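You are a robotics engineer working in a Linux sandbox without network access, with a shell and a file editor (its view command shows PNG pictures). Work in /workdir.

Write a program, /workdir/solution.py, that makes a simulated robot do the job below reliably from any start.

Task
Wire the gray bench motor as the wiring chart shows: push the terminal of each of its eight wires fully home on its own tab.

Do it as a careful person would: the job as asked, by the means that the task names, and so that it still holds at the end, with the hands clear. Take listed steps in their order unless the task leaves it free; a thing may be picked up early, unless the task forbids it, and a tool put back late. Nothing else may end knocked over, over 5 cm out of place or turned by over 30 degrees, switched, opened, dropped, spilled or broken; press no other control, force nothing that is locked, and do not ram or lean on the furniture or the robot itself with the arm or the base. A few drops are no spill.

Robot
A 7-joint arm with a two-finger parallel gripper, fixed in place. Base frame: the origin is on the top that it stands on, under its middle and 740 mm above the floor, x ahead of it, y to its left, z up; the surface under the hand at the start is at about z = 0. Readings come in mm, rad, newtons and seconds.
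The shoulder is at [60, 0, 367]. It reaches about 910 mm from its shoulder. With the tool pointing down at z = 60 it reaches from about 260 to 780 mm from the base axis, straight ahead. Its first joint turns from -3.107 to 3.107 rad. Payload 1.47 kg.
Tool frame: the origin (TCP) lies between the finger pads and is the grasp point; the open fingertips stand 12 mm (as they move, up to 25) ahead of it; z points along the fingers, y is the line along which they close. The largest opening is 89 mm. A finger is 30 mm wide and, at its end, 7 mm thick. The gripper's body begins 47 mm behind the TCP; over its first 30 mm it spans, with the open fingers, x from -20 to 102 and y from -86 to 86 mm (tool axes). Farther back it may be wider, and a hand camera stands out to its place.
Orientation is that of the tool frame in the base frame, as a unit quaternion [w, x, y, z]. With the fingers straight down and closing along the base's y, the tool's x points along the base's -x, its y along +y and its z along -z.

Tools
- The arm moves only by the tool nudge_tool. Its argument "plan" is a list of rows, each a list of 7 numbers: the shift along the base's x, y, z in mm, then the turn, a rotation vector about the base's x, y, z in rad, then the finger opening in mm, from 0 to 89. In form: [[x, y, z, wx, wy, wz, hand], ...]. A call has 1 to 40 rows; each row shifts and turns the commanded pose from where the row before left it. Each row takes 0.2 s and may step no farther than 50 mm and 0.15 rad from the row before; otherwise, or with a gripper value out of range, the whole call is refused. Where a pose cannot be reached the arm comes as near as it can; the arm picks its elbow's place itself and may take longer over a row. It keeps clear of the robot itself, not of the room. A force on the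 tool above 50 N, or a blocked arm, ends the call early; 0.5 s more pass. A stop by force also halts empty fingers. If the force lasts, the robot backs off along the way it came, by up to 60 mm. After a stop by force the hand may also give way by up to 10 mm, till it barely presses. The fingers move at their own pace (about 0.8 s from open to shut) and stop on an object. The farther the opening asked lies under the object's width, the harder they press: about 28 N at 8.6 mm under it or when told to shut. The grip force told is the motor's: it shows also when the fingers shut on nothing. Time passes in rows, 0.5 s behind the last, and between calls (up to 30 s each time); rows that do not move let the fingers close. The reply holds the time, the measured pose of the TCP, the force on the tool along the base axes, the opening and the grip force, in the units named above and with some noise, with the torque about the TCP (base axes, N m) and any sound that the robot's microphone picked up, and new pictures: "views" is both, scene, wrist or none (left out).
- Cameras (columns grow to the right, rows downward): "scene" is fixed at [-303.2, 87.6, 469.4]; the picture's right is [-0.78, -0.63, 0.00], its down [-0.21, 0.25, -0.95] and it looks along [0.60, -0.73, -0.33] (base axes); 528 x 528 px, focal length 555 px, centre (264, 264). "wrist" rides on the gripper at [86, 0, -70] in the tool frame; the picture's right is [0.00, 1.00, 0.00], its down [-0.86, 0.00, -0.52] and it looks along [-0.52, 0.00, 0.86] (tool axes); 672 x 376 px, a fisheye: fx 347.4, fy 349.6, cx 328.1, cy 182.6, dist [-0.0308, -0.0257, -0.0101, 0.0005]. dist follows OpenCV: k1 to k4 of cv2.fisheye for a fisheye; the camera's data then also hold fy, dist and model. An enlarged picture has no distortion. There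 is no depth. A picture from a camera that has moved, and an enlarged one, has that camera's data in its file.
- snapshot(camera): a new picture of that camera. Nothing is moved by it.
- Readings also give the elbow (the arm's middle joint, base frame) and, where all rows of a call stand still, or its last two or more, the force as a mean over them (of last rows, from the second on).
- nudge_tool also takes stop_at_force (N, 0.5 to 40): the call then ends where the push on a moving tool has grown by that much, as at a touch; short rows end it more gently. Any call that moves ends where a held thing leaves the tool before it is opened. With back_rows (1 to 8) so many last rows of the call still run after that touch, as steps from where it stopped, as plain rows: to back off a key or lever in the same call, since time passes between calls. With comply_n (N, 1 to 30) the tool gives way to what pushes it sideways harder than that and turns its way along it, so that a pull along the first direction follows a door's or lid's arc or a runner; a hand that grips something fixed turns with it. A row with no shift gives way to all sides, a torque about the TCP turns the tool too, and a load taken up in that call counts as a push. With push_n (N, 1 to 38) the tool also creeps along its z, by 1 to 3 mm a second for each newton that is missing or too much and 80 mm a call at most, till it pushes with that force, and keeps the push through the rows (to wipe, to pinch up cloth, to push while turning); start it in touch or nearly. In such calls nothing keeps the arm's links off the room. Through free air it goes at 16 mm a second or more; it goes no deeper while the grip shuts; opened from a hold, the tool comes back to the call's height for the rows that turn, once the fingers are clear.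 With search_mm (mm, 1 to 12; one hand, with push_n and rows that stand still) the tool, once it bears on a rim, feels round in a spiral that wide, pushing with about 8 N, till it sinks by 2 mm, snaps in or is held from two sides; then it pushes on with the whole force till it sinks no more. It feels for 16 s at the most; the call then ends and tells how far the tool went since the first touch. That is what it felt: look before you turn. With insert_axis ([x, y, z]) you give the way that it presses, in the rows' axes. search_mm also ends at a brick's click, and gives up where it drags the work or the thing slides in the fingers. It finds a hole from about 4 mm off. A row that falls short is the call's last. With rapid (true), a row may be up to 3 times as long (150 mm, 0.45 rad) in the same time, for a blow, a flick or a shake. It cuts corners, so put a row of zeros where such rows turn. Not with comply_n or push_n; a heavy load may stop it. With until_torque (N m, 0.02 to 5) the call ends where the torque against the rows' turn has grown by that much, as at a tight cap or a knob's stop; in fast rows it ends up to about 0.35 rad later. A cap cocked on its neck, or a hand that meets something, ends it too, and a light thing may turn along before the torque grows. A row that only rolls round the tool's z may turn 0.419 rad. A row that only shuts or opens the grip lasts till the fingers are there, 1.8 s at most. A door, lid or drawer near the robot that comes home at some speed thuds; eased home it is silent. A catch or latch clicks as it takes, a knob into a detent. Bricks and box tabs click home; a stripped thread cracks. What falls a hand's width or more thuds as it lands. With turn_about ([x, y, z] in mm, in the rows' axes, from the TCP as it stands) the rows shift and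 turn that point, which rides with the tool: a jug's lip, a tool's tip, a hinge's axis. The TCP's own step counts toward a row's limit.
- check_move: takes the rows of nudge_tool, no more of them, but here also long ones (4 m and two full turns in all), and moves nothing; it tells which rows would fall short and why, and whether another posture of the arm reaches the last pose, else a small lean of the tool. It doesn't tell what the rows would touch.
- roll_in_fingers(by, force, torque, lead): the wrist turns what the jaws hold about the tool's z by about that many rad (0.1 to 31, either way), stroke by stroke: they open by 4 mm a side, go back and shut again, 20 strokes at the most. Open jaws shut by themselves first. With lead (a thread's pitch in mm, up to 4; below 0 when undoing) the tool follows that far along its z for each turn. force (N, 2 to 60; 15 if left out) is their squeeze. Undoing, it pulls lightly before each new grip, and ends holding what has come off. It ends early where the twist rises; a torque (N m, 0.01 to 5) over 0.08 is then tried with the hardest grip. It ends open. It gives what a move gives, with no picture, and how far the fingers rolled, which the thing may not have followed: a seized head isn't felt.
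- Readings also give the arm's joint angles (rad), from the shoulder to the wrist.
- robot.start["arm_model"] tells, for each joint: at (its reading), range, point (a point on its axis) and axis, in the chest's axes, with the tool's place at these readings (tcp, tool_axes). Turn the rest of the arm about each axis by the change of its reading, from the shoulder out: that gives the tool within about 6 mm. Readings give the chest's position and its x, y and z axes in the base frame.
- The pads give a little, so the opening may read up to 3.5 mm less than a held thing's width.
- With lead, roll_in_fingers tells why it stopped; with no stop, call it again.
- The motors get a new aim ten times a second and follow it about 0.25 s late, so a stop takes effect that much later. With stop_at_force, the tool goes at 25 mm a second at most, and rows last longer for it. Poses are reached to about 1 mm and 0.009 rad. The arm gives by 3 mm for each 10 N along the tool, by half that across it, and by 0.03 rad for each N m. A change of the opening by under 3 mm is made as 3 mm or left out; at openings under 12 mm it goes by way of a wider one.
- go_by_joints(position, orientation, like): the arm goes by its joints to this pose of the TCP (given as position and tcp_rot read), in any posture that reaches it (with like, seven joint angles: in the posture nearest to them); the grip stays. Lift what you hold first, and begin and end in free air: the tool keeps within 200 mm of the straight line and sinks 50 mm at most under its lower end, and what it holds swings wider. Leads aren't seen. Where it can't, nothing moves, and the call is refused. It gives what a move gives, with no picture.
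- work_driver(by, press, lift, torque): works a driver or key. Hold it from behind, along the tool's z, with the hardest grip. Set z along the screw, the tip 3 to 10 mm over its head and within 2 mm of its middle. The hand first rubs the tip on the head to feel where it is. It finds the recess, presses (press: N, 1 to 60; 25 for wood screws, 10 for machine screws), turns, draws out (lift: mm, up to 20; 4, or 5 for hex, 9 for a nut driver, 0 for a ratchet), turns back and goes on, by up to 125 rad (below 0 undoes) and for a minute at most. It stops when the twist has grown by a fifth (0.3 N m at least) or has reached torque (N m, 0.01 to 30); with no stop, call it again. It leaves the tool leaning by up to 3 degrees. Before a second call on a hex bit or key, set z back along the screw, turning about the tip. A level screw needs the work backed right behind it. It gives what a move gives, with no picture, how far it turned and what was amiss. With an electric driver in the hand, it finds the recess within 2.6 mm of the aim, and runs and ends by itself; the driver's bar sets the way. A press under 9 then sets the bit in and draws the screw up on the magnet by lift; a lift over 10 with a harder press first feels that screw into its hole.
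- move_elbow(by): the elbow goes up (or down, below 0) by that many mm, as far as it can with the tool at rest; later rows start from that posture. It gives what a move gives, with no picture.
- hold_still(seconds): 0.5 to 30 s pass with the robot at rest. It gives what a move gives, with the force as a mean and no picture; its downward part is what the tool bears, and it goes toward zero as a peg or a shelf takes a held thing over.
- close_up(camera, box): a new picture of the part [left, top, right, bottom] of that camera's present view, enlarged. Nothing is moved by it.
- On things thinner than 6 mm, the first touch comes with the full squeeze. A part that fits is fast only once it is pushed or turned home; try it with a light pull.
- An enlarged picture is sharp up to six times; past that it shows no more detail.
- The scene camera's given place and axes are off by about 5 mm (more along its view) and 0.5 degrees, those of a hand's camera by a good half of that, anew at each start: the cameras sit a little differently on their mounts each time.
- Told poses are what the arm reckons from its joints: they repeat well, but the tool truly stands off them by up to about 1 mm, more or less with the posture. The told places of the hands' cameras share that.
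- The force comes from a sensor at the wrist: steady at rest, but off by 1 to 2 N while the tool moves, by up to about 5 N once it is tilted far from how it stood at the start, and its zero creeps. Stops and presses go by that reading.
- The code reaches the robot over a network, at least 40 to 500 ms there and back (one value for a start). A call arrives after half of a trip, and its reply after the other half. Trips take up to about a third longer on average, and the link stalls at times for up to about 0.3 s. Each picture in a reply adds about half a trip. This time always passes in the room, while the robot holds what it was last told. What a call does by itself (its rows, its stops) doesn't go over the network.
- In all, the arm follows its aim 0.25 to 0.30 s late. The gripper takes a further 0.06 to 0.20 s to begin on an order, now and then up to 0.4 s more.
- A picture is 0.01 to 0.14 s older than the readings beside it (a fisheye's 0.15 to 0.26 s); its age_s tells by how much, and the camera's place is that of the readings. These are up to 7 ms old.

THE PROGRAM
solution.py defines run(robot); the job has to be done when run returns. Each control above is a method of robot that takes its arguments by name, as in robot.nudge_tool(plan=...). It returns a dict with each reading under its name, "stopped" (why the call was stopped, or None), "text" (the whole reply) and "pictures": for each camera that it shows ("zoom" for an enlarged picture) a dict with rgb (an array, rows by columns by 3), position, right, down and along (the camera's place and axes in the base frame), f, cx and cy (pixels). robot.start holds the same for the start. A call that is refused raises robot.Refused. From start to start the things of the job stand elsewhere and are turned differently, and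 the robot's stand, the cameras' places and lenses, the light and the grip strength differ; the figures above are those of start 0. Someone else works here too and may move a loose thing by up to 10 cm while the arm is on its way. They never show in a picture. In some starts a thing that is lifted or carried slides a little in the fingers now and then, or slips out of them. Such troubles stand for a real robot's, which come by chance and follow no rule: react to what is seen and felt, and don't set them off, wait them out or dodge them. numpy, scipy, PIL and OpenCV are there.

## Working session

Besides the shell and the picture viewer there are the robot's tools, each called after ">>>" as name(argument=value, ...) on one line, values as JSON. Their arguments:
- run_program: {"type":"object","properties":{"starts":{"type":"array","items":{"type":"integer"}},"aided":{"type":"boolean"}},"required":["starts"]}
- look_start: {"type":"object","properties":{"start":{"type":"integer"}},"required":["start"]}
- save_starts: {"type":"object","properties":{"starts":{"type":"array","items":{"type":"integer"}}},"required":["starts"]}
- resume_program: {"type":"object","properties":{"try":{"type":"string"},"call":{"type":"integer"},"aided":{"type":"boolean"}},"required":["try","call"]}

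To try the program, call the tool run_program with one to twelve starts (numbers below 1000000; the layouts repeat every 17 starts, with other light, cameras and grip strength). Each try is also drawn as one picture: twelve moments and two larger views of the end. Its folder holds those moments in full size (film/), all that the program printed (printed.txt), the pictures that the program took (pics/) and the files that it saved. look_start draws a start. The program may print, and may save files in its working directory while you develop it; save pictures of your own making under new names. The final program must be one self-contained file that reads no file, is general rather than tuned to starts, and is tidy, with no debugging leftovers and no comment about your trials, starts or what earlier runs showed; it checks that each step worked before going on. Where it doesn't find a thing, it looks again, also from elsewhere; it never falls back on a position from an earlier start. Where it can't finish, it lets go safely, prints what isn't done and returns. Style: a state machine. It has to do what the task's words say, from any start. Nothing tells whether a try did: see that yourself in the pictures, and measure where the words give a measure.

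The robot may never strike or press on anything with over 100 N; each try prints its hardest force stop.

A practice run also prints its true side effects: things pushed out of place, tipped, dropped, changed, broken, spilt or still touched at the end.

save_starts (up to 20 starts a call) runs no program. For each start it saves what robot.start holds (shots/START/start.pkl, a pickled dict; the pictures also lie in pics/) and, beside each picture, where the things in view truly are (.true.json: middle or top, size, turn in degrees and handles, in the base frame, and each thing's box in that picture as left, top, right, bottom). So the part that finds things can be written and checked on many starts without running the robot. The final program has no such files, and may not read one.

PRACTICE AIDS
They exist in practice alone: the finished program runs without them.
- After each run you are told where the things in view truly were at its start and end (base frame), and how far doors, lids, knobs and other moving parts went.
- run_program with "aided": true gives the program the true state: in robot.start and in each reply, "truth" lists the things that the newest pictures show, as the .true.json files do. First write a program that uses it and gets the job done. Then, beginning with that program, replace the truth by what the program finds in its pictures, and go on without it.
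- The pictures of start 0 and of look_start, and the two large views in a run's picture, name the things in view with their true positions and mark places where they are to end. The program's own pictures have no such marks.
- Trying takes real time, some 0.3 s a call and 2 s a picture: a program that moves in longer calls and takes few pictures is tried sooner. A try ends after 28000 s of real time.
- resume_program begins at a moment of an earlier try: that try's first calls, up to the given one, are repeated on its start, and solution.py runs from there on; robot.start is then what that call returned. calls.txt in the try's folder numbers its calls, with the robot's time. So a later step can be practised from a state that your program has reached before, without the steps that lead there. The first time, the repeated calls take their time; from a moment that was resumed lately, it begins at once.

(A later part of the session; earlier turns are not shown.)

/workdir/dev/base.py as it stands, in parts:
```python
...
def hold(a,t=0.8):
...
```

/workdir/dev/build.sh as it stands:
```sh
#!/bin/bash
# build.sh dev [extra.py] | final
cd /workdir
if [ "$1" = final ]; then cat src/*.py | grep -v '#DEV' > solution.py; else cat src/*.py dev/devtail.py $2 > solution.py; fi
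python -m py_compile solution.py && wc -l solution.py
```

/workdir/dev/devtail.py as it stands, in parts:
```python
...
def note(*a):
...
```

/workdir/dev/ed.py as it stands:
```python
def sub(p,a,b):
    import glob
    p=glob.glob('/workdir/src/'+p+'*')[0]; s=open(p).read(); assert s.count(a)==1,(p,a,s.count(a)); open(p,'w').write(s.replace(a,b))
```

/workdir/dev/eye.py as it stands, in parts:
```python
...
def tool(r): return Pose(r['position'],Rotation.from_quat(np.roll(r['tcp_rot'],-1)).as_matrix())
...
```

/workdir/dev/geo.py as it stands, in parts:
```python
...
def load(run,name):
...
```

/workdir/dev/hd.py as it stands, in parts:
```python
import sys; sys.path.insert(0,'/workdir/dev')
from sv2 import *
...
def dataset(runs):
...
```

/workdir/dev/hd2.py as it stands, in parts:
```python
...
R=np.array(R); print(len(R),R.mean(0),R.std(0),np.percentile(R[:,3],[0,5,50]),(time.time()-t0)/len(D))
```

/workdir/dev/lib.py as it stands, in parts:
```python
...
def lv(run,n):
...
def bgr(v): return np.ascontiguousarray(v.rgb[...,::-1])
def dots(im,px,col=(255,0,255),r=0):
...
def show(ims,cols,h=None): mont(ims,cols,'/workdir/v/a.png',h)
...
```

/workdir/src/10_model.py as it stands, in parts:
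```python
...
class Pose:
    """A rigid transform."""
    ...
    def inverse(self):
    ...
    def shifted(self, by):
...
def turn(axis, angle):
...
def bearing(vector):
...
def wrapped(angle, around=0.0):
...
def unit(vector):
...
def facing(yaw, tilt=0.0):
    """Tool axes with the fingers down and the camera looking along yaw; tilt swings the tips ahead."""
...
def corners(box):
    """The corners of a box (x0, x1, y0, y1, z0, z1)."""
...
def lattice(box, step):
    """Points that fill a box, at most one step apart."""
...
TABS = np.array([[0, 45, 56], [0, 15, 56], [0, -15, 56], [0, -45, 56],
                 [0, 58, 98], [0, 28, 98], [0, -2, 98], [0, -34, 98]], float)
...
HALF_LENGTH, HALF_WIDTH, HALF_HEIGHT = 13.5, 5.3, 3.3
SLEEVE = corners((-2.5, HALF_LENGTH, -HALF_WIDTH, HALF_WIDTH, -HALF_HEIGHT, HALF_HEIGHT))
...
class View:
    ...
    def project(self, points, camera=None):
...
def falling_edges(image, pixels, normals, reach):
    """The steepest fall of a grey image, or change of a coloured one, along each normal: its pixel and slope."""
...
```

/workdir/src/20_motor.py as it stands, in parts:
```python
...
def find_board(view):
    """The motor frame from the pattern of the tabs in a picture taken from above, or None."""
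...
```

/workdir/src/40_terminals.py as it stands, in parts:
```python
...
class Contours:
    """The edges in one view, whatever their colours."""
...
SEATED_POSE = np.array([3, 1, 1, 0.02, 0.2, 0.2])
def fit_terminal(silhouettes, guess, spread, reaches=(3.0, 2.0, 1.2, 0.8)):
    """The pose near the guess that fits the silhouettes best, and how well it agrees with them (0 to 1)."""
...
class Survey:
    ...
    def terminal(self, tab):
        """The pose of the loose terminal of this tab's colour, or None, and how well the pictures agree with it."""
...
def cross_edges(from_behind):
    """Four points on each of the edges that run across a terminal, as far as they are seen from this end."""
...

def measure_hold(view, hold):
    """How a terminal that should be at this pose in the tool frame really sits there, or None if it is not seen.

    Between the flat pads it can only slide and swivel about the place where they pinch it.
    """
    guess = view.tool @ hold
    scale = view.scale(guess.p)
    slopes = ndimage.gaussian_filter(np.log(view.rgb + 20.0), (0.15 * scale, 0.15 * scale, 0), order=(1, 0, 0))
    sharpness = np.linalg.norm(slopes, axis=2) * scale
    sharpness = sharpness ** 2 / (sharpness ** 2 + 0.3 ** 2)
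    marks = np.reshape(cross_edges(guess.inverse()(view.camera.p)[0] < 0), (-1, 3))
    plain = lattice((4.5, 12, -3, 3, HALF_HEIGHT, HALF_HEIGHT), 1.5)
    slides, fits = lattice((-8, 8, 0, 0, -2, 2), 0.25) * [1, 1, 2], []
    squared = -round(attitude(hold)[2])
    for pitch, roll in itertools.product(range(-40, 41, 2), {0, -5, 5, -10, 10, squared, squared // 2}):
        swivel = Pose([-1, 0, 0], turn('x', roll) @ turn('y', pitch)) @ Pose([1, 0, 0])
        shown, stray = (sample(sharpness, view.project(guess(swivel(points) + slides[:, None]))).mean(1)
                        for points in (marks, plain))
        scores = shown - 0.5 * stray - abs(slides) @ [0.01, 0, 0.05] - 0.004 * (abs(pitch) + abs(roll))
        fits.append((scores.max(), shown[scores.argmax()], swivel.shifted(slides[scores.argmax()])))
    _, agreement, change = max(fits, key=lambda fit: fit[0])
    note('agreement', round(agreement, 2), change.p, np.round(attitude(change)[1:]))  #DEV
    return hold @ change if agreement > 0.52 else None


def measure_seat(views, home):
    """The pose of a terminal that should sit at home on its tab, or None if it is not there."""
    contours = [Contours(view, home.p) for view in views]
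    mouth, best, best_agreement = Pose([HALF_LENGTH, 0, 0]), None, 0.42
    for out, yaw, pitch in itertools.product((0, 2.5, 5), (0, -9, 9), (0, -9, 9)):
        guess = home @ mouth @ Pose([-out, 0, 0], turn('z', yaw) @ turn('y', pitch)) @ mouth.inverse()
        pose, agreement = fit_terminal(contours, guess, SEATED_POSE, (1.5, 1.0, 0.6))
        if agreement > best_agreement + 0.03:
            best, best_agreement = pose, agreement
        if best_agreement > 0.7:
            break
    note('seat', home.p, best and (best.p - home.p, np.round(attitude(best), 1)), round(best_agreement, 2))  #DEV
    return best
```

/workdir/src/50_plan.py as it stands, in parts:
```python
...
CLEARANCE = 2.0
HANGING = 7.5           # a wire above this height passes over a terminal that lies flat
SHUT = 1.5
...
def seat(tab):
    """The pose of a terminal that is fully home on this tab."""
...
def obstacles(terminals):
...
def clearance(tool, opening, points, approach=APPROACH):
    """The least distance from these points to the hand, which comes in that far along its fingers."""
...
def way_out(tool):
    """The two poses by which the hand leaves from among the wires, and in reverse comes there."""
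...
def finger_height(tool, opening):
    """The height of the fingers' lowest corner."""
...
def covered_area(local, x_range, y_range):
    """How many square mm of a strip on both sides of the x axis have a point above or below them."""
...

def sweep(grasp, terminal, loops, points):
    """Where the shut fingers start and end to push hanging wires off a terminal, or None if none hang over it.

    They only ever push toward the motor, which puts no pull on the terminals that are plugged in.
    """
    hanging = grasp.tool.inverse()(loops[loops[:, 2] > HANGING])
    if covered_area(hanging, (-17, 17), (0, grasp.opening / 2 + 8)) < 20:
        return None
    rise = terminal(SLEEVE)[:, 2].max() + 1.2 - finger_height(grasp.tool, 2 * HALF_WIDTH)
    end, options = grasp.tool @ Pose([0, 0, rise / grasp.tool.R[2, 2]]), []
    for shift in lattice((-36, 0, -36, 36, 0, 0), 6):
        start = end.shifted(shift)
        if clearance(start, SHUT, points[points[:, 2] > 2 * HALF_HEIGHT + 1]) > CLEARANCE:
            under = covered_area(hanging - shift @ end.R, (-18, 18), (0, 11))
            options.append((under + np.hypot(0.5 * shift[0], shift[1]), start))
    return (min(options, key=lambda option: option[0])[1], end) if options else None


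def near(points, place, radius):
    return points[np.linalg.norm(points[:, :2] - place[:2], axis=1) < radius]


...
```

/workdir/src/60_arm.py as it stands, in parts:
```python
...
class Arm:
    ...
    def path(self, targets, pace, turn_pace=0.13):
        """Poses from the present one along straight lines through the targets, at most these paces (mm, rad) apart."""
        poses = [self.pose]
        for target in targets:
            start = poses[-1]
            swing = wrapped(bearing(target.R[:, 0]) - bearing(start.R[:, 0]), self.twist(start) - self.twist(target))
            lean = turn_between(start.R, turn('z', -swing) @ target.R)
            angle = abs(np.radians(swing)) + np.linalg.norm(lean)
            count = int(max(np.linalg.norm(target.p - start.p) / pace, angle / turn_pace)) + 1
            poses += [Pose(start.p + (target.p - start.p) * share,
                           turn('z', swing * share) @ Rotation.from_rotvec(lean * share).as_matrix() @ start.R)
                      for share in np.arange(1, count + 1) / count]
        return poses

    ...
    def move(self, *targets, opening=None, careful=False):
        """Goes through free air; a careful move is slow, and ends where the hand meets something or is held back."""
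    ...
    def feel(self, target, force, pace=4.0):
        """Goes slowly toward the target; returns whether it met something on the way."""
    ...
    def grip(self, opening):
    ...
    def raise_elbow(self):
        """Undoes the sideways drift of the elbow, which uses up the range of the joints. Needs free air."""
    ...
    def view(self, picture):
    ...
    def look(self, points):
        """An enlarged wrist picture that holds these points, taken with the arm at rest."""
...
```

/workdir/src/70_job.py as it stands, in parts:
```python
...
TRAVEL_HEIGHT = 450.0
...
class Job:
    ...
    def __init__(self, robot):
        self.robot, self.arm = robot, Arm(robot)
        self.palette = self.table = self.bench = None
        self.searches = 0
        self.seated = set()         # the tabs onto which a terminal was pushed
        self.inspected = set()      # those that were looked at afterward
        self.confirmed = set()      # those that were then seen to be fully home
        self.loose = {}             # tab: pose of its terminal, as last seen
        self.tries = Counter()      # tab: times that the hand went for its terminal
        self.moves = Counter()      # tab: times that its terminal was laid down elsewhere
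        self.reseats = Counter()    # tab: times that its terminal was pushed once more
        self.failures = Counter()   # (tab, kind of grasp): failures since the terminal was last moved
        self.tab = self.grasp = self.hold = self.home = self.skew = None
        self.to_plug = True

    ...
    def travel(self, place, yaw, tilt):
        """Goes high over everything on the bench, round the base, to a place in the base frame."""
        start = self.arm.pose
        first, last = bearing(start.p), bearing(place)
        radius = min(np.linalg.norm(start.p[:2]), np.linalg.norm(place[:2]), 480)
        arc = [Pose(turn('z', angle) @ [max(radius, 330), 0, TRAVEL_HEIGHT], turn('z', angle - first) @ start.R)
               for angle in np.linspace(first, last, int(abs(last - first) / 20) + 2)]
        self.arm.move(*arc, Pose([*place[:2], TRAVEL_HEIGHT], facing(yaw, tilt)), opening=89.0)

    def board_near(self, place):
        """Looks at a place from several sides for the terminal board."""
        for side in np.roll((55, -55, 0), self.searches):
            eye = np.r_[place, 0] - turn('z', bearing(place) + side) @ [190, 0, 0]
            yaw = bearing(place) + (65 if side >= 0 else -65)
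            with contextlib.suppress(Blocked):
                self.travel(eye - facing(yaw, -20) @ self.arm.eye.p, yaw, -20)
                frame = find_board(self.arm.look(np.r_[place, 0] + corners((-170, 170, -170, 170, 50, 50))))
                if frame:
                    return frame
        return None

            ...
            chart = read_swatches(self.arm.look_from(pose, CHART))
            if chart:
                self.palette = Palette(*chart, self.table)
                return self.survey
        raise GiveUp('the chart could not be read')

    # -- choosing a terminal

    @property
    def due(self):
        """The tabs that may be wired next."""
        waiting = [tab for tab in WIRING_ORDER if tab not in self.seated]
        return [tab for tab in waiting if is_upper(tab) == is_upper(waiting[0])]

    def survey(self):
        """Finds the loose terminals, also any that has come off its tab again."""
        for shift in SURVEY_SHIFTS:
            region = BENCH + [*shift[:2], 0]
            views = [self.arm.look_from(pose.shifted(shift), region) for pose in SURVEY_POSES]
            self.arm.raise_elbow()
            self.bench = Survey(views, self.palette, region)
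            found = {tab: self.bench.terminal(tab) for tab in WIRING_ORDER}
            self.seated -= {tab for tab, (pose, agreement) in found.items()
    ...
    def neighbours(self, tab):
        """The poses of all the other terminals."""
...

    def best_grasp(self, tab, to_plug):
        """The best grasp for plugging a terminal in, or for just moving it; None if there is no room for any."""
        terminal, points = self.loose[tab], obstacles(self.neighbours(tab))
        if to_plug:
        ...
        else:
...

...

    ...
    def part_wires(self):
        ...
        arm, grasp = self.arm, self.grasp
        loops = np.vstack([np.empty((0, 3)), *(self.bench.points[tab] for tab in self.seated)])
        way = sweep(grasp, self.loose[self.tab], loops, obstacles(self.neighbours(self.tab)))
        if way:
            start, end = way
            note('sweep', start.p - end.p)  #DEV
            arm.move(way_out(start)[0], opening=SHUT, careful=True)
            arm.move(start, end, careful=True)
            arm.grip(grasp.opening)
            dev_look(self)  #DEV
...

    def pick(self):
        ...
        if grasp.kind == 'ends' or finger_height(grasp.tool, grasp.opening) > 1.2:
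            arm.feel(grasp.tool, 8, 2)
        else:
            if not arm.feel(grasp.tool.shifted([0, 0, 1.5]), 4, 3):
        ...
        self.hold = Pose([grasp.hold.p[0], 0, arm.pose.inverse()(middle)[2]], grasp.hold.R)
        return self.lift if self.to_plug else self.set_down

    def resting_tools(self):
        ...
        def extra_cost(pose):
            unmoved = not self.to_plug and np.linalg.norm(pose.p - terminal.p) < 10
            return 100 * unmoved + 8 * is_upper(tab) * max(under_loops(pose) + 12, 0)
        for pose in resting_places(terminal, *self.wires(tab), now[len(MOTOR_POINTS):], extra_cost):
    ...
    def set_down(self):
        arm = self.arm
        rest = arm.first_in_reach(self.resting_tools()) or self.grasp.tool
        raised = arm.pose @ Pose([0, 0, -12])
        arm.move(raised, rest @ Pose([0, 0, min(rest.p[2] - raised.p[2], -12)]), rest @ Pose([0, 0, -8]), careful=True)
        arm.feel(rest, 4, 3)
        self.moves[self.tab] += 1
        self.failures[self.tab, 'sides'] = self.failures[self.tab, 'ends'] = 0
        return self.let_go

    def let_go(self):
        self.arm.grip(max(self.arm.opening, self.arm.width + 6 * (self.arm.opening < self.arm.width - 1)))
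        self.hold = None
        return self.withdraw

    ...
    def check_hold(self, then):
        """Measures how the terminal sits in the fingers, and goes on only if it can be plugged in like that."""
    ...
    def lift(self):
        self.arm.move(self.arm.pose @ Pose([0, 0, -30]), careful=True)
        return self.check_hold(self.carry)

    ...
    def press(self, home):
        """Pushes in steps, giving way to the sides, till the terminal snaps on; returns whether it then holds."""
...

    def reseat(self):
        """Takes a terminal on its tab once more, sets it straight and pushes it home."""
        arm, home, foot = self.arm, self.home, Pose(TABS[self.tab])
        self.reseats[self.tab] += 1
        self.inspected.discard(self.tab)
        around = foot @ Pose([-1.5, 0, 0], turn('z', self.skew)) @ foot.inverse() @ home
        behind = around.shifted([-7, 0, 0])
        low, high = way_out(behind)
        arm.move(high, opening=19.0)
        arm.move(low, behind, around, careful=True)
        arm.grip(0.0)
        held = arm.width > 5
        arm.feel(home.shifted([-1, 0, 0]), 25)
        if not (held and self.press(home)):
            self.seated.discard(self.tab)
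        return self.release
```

```bash
cd /workdir; cp -r src dev/src_024; python - <<'E'
import sys; sys.path.insert(0,'dev')
from ed import sub
# wrist direction from the real joint
sub('60','''        poses = [self.pose]
        for target in targets:
            start = poses[-1]
            swing = wrapped(bearing(target.R[:, 0]) - bearing(start.R[:, 0]), self.twist(start) - self.twist(target))
''','''        poses, twist = [self.pose], np.degrees(self.reading['joint angles'][-1])
        for target in targets:
            start = poses[-1]
            swing = wrapped(bearing(target.R[:, 0]) - bearing(start.R[:, 0]), twist - self.twist(target))
            twist = self.twist(target)
''')
sub('70','''        start = self.arm.pose
        first, last = bearing(start.p), bearing(place)
        radius = min(np.linalg.norm(start.p[:2]), np.linalg.norm(place[:2]), 480)
        arc = [Pose(turn('z', angle) @ [max(radius, 330), 0, TRAVEL_HEIGHT], turn('z', angle - first) @ start.R)
               for angle in np.linspace(first, last, int(abs(last - first) / 20) + 2)]
        self.arm.move(*arc, Pose([*place[:2], TRAVEL_HEIGHT], facing(yaw, tilt)), opening=89.0)
''','''        arm = self.arm
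        first, last = bearing(arm.pose.p), bearing(place)
        radius = np.clip(min(np.linalg.norm(arm.pose.p[:2]), np.linalg.norm(place[:2])), 330, 480)
        arc = [Pose(turn('z', angle) @ [radius, 0, TRAVEL_HEIGHT], facing(yaw + angle - last))
               for angle in np.linspace(first, last, int(abs(last - first) / 20) + 2)]
        with contextlib.suppress(Blocked):
            arm.move(arc[0], opening=89.0)
        arm.raise_elbow()
        with contextlib.suppress(Blocked):
            arm.move(*arc, Pose([*place[:2], TRAVEL_HEIGHT], facing(yaw, tilt)))
''')
sub('70','''            with contextlib.suppress(Blocked):
                self.travel(eye - facing(yaw, -20) @ self.arm.eye.p, yaw, -20)
                frame = find_board(self.arm.look(np.r_[place, 0] + corners((-170, 170, -170, 170, 50, 50))))
                if frame:
                    return frame
''','''            self.travel(eye - facing(yaw, -20) @ self.arm.eye.p, yaw, -20)
            frame = find_board(self.arm.look(np.r_[place, 0] + corners((-170, 170, -170, 170, 50, 50))))
            if frame:
                return frame
''')
# sweep and sidestep
s=open('src/50_plan.py').read()
a=s.index('def sweep('); b=s.index('def near(')
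s=s[:a]+'''def sidestep(tool, loops, points, length, width):
    """The pose near this one, on its level and no closer to the motor, that has the least wire hanging round it."""
    hanging, points, options = tool.inverse()(loops), points[points[:, 2] > 2 * HALF_HEIGHT + 1], [(np.inf, tool)]
    for shift in lattice((-42, 0, -36, 36, 0, 0), 6):
        if min(clearance(tool.shifted(share * shift), 11, points) for share in (0.5, 1)) > CLEARANCE or not shift.any():
            under = covered_area(hanging - shift @ tool.R, (-length / 2, length / 2), (0, width / 2))
            options.append((under + np.hypot(0.5 * shift[0], shift[1]), tool.shifted(shift)))
    return min(options, key=lambda option: option[0])[1]


def sweep(grasp, terminal, loops, points):
    """Where the shut fingers start and end to push hanging wires off a terminal, or None if none hang over it.

    They only ever push toward the motor, which puts no pull on the terminals that are plugged in.
    """
    if covered_area(grasp.tool.inverse()(loops), (-17, 17), (0, grasp.opening / 2 + 8)) < 20:
        return None
    rise = terminal(SLEEVE)[:, 2].max() + 1.2 - finger_height(grasp.tool, 2 * HALF_WIDTH)
    end = grasp.tool @ Pose([0, 0, rise / grasp.tool.R[2, 2]])
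    return sidestep(end, loops, points, 36, 22), end


'''+s[b:]
open('src/50_plan.py','w').write(s)
sub('70','''        loops = np.vstack([np.empty((0, 3)), *(self.bench.points[tab] for tab in self.seated)])
        way = sweep(grasp, self.loose[self.tab], loops, obstacles(self.neighbours(self.tab)))
''','''        way = sweep(grasp, self.loose[self.tab], self.loops, obstacles(self.neighbours(self.tab)))
''')
sub('70','''            arm.move(way_out(start)[0], opening=SHUT, careful=True)
            arm.move(start, end, careful=True)
''','''            low, high = way_out(start)
            arm.move(way_out(grasp.tool)[1], high)
            arm.grip(SHUT)
            arm.move(low, start, end, careful=True)
''')
sub('70','''    def best_grasp(self''','''    @property
    def loops(self):
        """Points of the wires that hang from the tabs."""
        points = np.vstack([np.empty((0, 3)), *(self.bench.points[tab] for tab in self.seated)])
        return points[points[:, 2] > HANGING]

    def best_grasp(self''')
sub('70','''        self.arm.grip(max(self.arm.opening, self.arm.width + 6 * (self.arm.opening < self.arm.width - 1)))
''','''        arm = self.arm
        arm.grip(max(17.0, arm.opening, arm.width + 6 * (arm.opening < arm.width - 1)))
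''')
sub('70','''        self.arm.move(self.arm.pose @ Pose([0, 0, -30]), careful=True)
''','''        """Draws the terminal out from under the wires that hang there, so that none of them is taken along."""
        raised = self.arm.pose @ Pose([0, 0, -8])
        aside = sidestep(raised, self.loops, obstacles(self.neighbours(self.tab)), 58, 46)
        note('sidestep', aside.p - raised.p)  #DEV
        self.arm.move(raised, aside, aside @ Pose([0, 0, -22]), careful=True)
''')
sub('70','''            arm.feel(grasp.tool, 8, 2)
''','''            # Bearing down a little keeps the wire from lifting a finger over the barrel.
            arm.feel(grasp.tool.shifted([0, 0, -1.2 * (grasp.kind == 'ends')]), 8, 2)
''')
sub('70','''np.linalg.norm(pose.p - terminal.p) < 10
''','''np.linalg.norm(pose.p - terminal.p) < 12 * (1 + self.moves[tab])
''')
# hold prior
sub('40','''    slides, fits = lattice((-8, 8, 0, 0, -2, 2), 0.25) * [1, 1, 2], []
''','''    slides, fits = lattice((-8, 8, 0, 0, -2, 2.5), 0.25) * [1, 1, 2], []
    # A slide toward the fingertips looks much like one backward; where it is large, it is the likelier of the two.
    doubt = 0.015 * abs(slides[:, 0]) + np.where(slides[:, 2] > 0.6, 0.022 + 0.002 * slides[:, 2], 0.05 * abs(slides[:, 2]))
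''')
sub('40','abs(slides) @ [0.01, 0, 0.05]','doubt')
sub('40','''    for out, yaw, pitch in itertools.product((0, 2.5, 5), (0, -9, 9), (0, -9, 9)):
        guess = home @ mouth @ Pose([-out, 0, 0], turn('z', yaw) @ turn('y', pitch)) @ mouth.inverse()
        pose, agreement = fit_terminal(contours, guess, SEATED_POSE, (1.5, 1.0, 0.6))
        if agreement > best_agreement + 0.03:
            best, best_agreement = pose, agreement
''','''    for yaw, pitch in itertools.product((0, -9, 9), repeat=2):
        for out in (0, 2.5, 5):
            guess = home @ mouth @ Pose([-out, 0, 0], turn('z', yaw) @ turn('y', pitch)) @ mouth.inverse()
            pose, agreement = fit_terminal(contours, guess, SEATED_POSE, (1.5, 1.0, 0.6))
            if agreement > best_agreement + 0.02:
                best, best_agreement = pose, agreement
''')
# reseat
s=open('src/70_job.py').read()
a=s.index('    def reseat(self)')
s=s[:a]+'''    def reseat(self):
        """Takes a terminal on its tab once more, sets it straight and pushes it home."""
        arm, home, foot = self.arm, self.home, Pose(TABS[self.tab])
        self.reseats[self.tab] += 1
        self.inspected.discard(self.tab)
        around = foot @ Pose([-1.5, 0, 0], turn('z', self.skew)) @ foot.inverse() @ home
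        behind = around.shifted([-7, 0, 0])
        low, high = way_out(behind)
        arm.move(high, opening=19.0)
        arm.move(low, behind, around, careful=True)
        arm.grip(0.0)
        if arm.width < 5:
            return self.release
        arm.feel(home.shifted([-1, 0, 0]), 25)
        return self.release if self.reseats[self.tab] == 1 and self.press(home) else self.unplug

    def unplug(self):
        """Draws a terminal that will not go fully home off its tab, to plug it in anew."""
        tab = self.tab
        self.seated.discard(tab)
        self.grasp, self.to_plug, self.hold = self.grasps[tab], True, self.home.inverse() @ seat(tab)
        self.loose[tab] = self.grasp.tool @ self.grasp.hold
        self.arm.feel(self.home.shifted([-30, 0, 0]), 30, 3)
        return self.check_hold(self.carry)


'''
open('src/70_job.py','w').write(s)
sub('70','''        self.tab = self.grasp = self.hold''','''        self.grasps = {}            # tab: the grasp by which its terminal was last taken off the table
        self.tab = self.grasp = self.hold''')
sub('70','''        return self.lift if self.to_plug''','''        self.grasps[self.tab] = grasp
        return self.lift if self.to_plug''')
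E
dev/build.sh dev; python dev/hd2.py 023_start0 024_start18 023_start9 024_start20 024_start31 024_start19
```

```text
1608 solution.py
023_start0 66 5 carry [ 1.63 -2.3   1.7   0.83] (array([ 1.75,  0.  , -0.47]), array([ 2., -5.])) 10.7
024_start18 49 4 lift [ 2.8  -3.28  1.58  0.84] (array([ 3.97,  0.  , -0.76]), array([14.,  0.])) 10.4
024_start18 50 4 carry [ 4.41 -4.78  2.12  0.71] (array([4.72, 0.  , 0.24]), array([14.,  0.])) 10.8
024_start18 51 4 push [  0.47  -5.53 -17.     0.67] (array([-2.75,  0.  ,  0.  ]), array([-0.,  0.])) 10.4
024_start20 66 7 lift [ 2.87 -2.02  1.68  0.91] (array([0.75, 0.  , 1.03]), array([2., 0.])) 10.3
024_start19 67 6 lift [-2.22  0.13  0.06  0.77] (array([0., 0., 0.]), array([-0.,  0.])) 10.4
99 [-0.19 -0.14 -0.23  0.81] [1.06 1.   2.02 0.09] [0.56 0.67 0.83] 1.6005266073978308
```

```bash
cd /workdir; cat > dev/hd3.py <<'E'
import sys; sys.path.insert(0,'/workdir/dev')
import lib
from hd import *
N=[]
lib.note=lambda *a:N.append(a)
ims=[]
for arg in sys.argv[1:]:
    run,n=arg.split(':'); D=dataset([run]); i=[d['n'] for d in D].index(int(n)); d=D[i]
    while D[i]['state']!='lift': i-=1
    g=D[i]['guess']; v=d['v']; rev=g[0]>0
    G=Pose([g[0],0,g[2]],facing(180*rev).T)
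    h=measure_hold(v,G); print(arg,N[-1],d['true'],d['tilt'])
    T=Pose([d['true'][0],0,d['true'][2]],G.R@turn('y',90-d['tilt']))
    im=(255*(bgr(v)/255)**0.55).astype(np.uint8)
    M=np.reshape(cross_edges(not rev),(-1,3))
    dots(im,v.project((v.tool@T)(M)),(0,255,0),2)
    if h: dots(im,v.project((v.tool@h)(M)),(255,0,255),2)
    c=v.project(v.tool(G.p)).astype(int); ims.append(im[max(c[1]-230,0):c[1]+200,c[0]-120:c[0]+120])
show(ims,len(ims),800)
E
python dev/hd3.py 024_start18:49 024_start18:50 023_start0:66 023_start0:41
```

```text
024_start18:49 ('agreement', np.float32(0.86), array([ 3.72,  0.  , -0.26]), array([14.,  0.])) [ 7.85  0.02 26.08] 102
024_start18:50 ('agreement', np.float32(0.75), array([4.22, 0.  , 0.24]), array([14.,  0.])) [ 7.35 -0.28 26.4 ] 94
023_start0:66 ('agreement', np.float32(0.79), array([1.75, 0.  , 0.03]), array([ 2., -5.])) [ 7.2   0.25 25.08] 88
023_start0:41 ('agreement', np.float32(0.83), array([-3.52,  0.  , -1.79]), array([12.,  0.])) [-10.61  -1.29  25.16] 109
```

View /workdir/v/a.png

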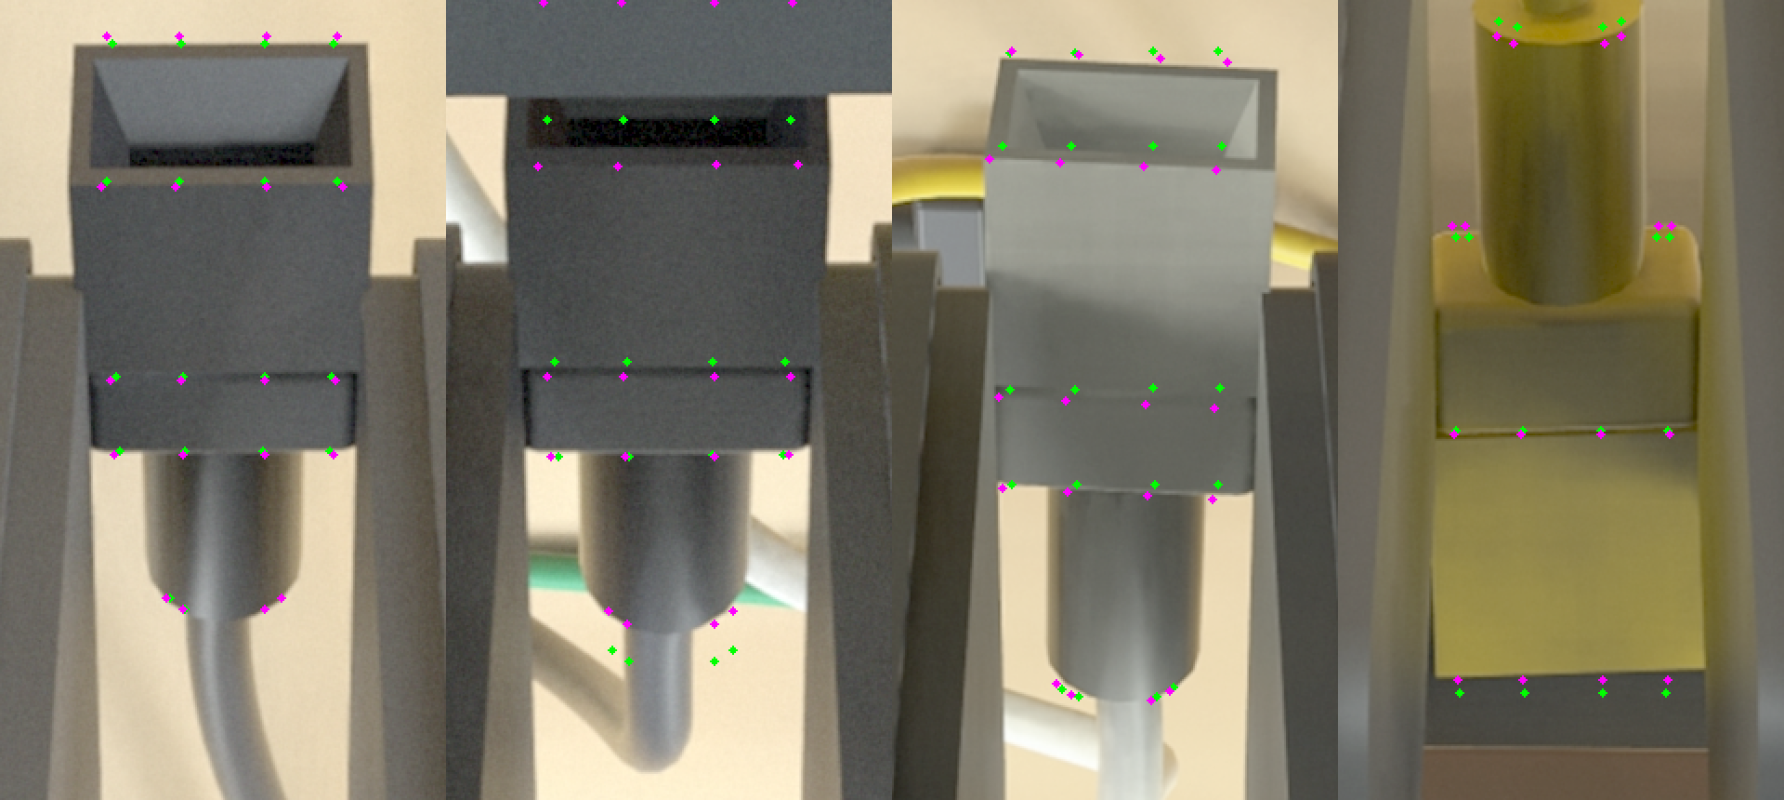

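```bash
cd /workdir; cat > dev/hd4.py <<'E'
import sys; sys.path.insert(0,'/workdir/dev')
import lib,os
from hd import *
N=[]
lib.note=lambda *a:N.append(a)
if not os.path.exists('dev/hold_cache.pkl'):
    runs=[p.split('/')[1] for p in sorted(glob.glob('runs/02[34]*'))]
    C=[]
    for run in runs:
        for d in dataset([run]):
            if d['state']=='lift': g=d['guess']
            G=Pose([g[0],0,g[2]],facing(180*(g[0]>0)).T)
            h=measure_hold(d['v'],G)
            if h: C.append((run,d['n'],d['tab'],d['state'],g,d['true'],d['tilt'],h.p,h.R))
    pickle.dump(C,open('dev/hold_cache.pkl','wb'))
C=pickle.load(open('dev/hold_cache.pkl','rb'))
def width(view,pose,pts):
    # pts: left side points; mirrored for right
    fig=Contours(view,pose.p); P=np.array(pts,float); out=[]
    for s in (1,-1):
        px=view.project(pose(P*[1,s,1])); n=unit(px-view.project(pose(P*[1,0,1])))
        e,sl=falling_edges(fig.figure,px,n,0.8*fig.scale); out.append((px,e,sl))
    ratio=np.linalg.norm(out[0][1]-out[1][1],axis=1)/np.linalg.norm(out[0][0]-out[1][0],axis=1)
    ok=np.minimum(out[0][2],out[1][2])>0.035
    return np.median(ratio[ok]) if ok.sum()>3 else np.nan
R=[]
for run,n,tab,st,g,true,tilt,p,Rm in C:
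    v=lv(run,n); h=Pose(p,Rm); pose=v.tool@h; rev=g[0]>0
    cam=v.tool.inverse()(v.camera.p)
    b=width(v,pose,[[x,3.2,0] for x in (np.linspace(-12.5,-8,12) if rev else np.linspace(-12.5,-7.5,12))])
    m=width(v,pose,[[x,5.3,3.3] for x in np.linspace(9,13,12)]) if rev else np.nan
    zb,zm=[(cam+(p-cam)/r)[2] for r in (b,m)]
    R.append((rev,tab,p[2]-true[2],zb-true[2],zm-true[2]))
    if abs(p[2]-true[2])>1.4: print(run,n,tab,st,int(rev),np.array([g[2],true[2],p[2],zb,zm]))
R=np.array(R)
for rev in (0,1):
  for tab in range(8):
    r=R[(R[:,0]==rev)&(R[:,1]==tab)][:,2:]
    if len(r): print(rev,tab,len(r),np.isfinite(r).sum(0),np.nanmedian(r,0),np.nanstd(r,0))
E
python dev/hd4.py 2>&1 | grep -v Warn
```

```text
  if len(r): print(rev,tab,len(r),np.isfinite(r).sum(0),np.nanmedian(r,0),np.nanstd(r,0))
  var = nanvar(a, axis=axis, dtype=dtype, out=out, ddof=ddof,
023_start0 41 0 carry 0 [21.43 25.16 23.22 30.55   nan]
023_start0 66 5 carry 1 [22.26 25.08 22.23 26.54 22.64]
024_start18 49 4 lift 1 [21.88 26.08 22.14 27.08 27.04]
024_start18 50 4 carry 1 [21.88 26.4  21.64 27.08 27.36]
024_start18 51 4 push 1 [21.88 27.39 21.91   nan 26.09]
024_start20 66 7 lift 1 [22.15 23.09 21.62 23.67 22.75]
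0 0 32 [32 32  0] [0.02 1.74  nan] [0.56 0.95  nan]
0 1 32 [32 32  0] [-0.08  2.13   nan] [0.5  1.07  nan]
0 2 28 [28 28  0] [-0.15  1.71   nan] [0.49 0.93  nan]
0 3 30 [30 30  0] [0.18 1.58  nan] [0.51 0.8   nan]
0 6 26 [26 26  0] [0.11 2.06  nan] [0.47 2.73  nan]
1 4 27 [27 26 27] [-0.24  1.69  0.43] [1.54 0.47 0.63]
1 5 28 [28 28 28] [-0.04  1.06 -1.08] [0.75 0.79 0.99]
1 7 26 [26 26 26] [0.01 1.75 0.14] [0.49 0.67 0.48]
```

```bash
cd /workdir; python - <<'E'
import sys; sys.path.insert(0,'dev')
from ed import sub
sub('40','''    slides, fits = lattice((-8, 8, 0, 0, -2, 2.5), 0.25) * [1, 1, 2], []
    # A slide toward the fingertips looks much like one backward; where it is large, it is the likelier of the two.
    doubt = 0.015 * abs(slides[:, 0]) + np.where(slides[:, 2] > 0.6, 0.022 + 0.002 * slides[:, 2], 0.05 * abs(slides[:, 2]))
''','''    slides, fits = lattice((-8, 8, 0, 0, -2, 2), 0.25) * [1, 1, 2], []
''')
sub('40','- doubt -','- abs(slides) @ [0.01, 0, 0.05] -')
sub('40','''    return hold @ change if agreement > 0.52 else None
''','''    found = hold @ change
    backward, sight = found.p[0] - hold.p[0], found.p - view.tool.inverse()(view.camera.p)
    if backward > 1.2:
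        # A slide toward the fingertips looks like one backward, except that it makes the terminal look smaller.
        farther = 1 / apparent_size(view, view.tool @ found) - 1
        found = found.shifted(sight * np.clip(farther, 0, backward / -sight[0]))
    return found if agreement > 0.52 else None
''')
sub('40','''def measure_hold(''','''def apparent_size(view, terminal):
    """How many times as wide a terminal's barrel looks as it would at this pose."""
    contours = Contours(view, terminal.p)
    flanks = view.project(terminal([[[x, y, 0] for x in np.linspace(-12.5, -8, 12)] for y in (-3.14, 3.14)]))
    across = flanks[1] - flanks[0]
    right, left = (falling_edges(contours.figure, flank, unit(across), 0.8 * contours.scale)[0] for flank in flanks)
    return np.median(np.linalg.norm(left - right, axis=1) / np.linalg.norm(across, axis=1))


def measure_hold(''')
E
dev/build.sh dev; python dev/hd2.py 023_start0 024_start18
```

```text
1621 solution.py
024_start18 51 4 push [  0.47  -5.53 -17.     0.67] (array([-2.75,  0.  ,  0.  ]), array([-0.,  0.])) 10.4
35 [-0.23 -0.11 -0.38  0.83] [0.74 1.09 3.06 0.09] [0.65 0.69 0.85] 1.2585016795567103
```

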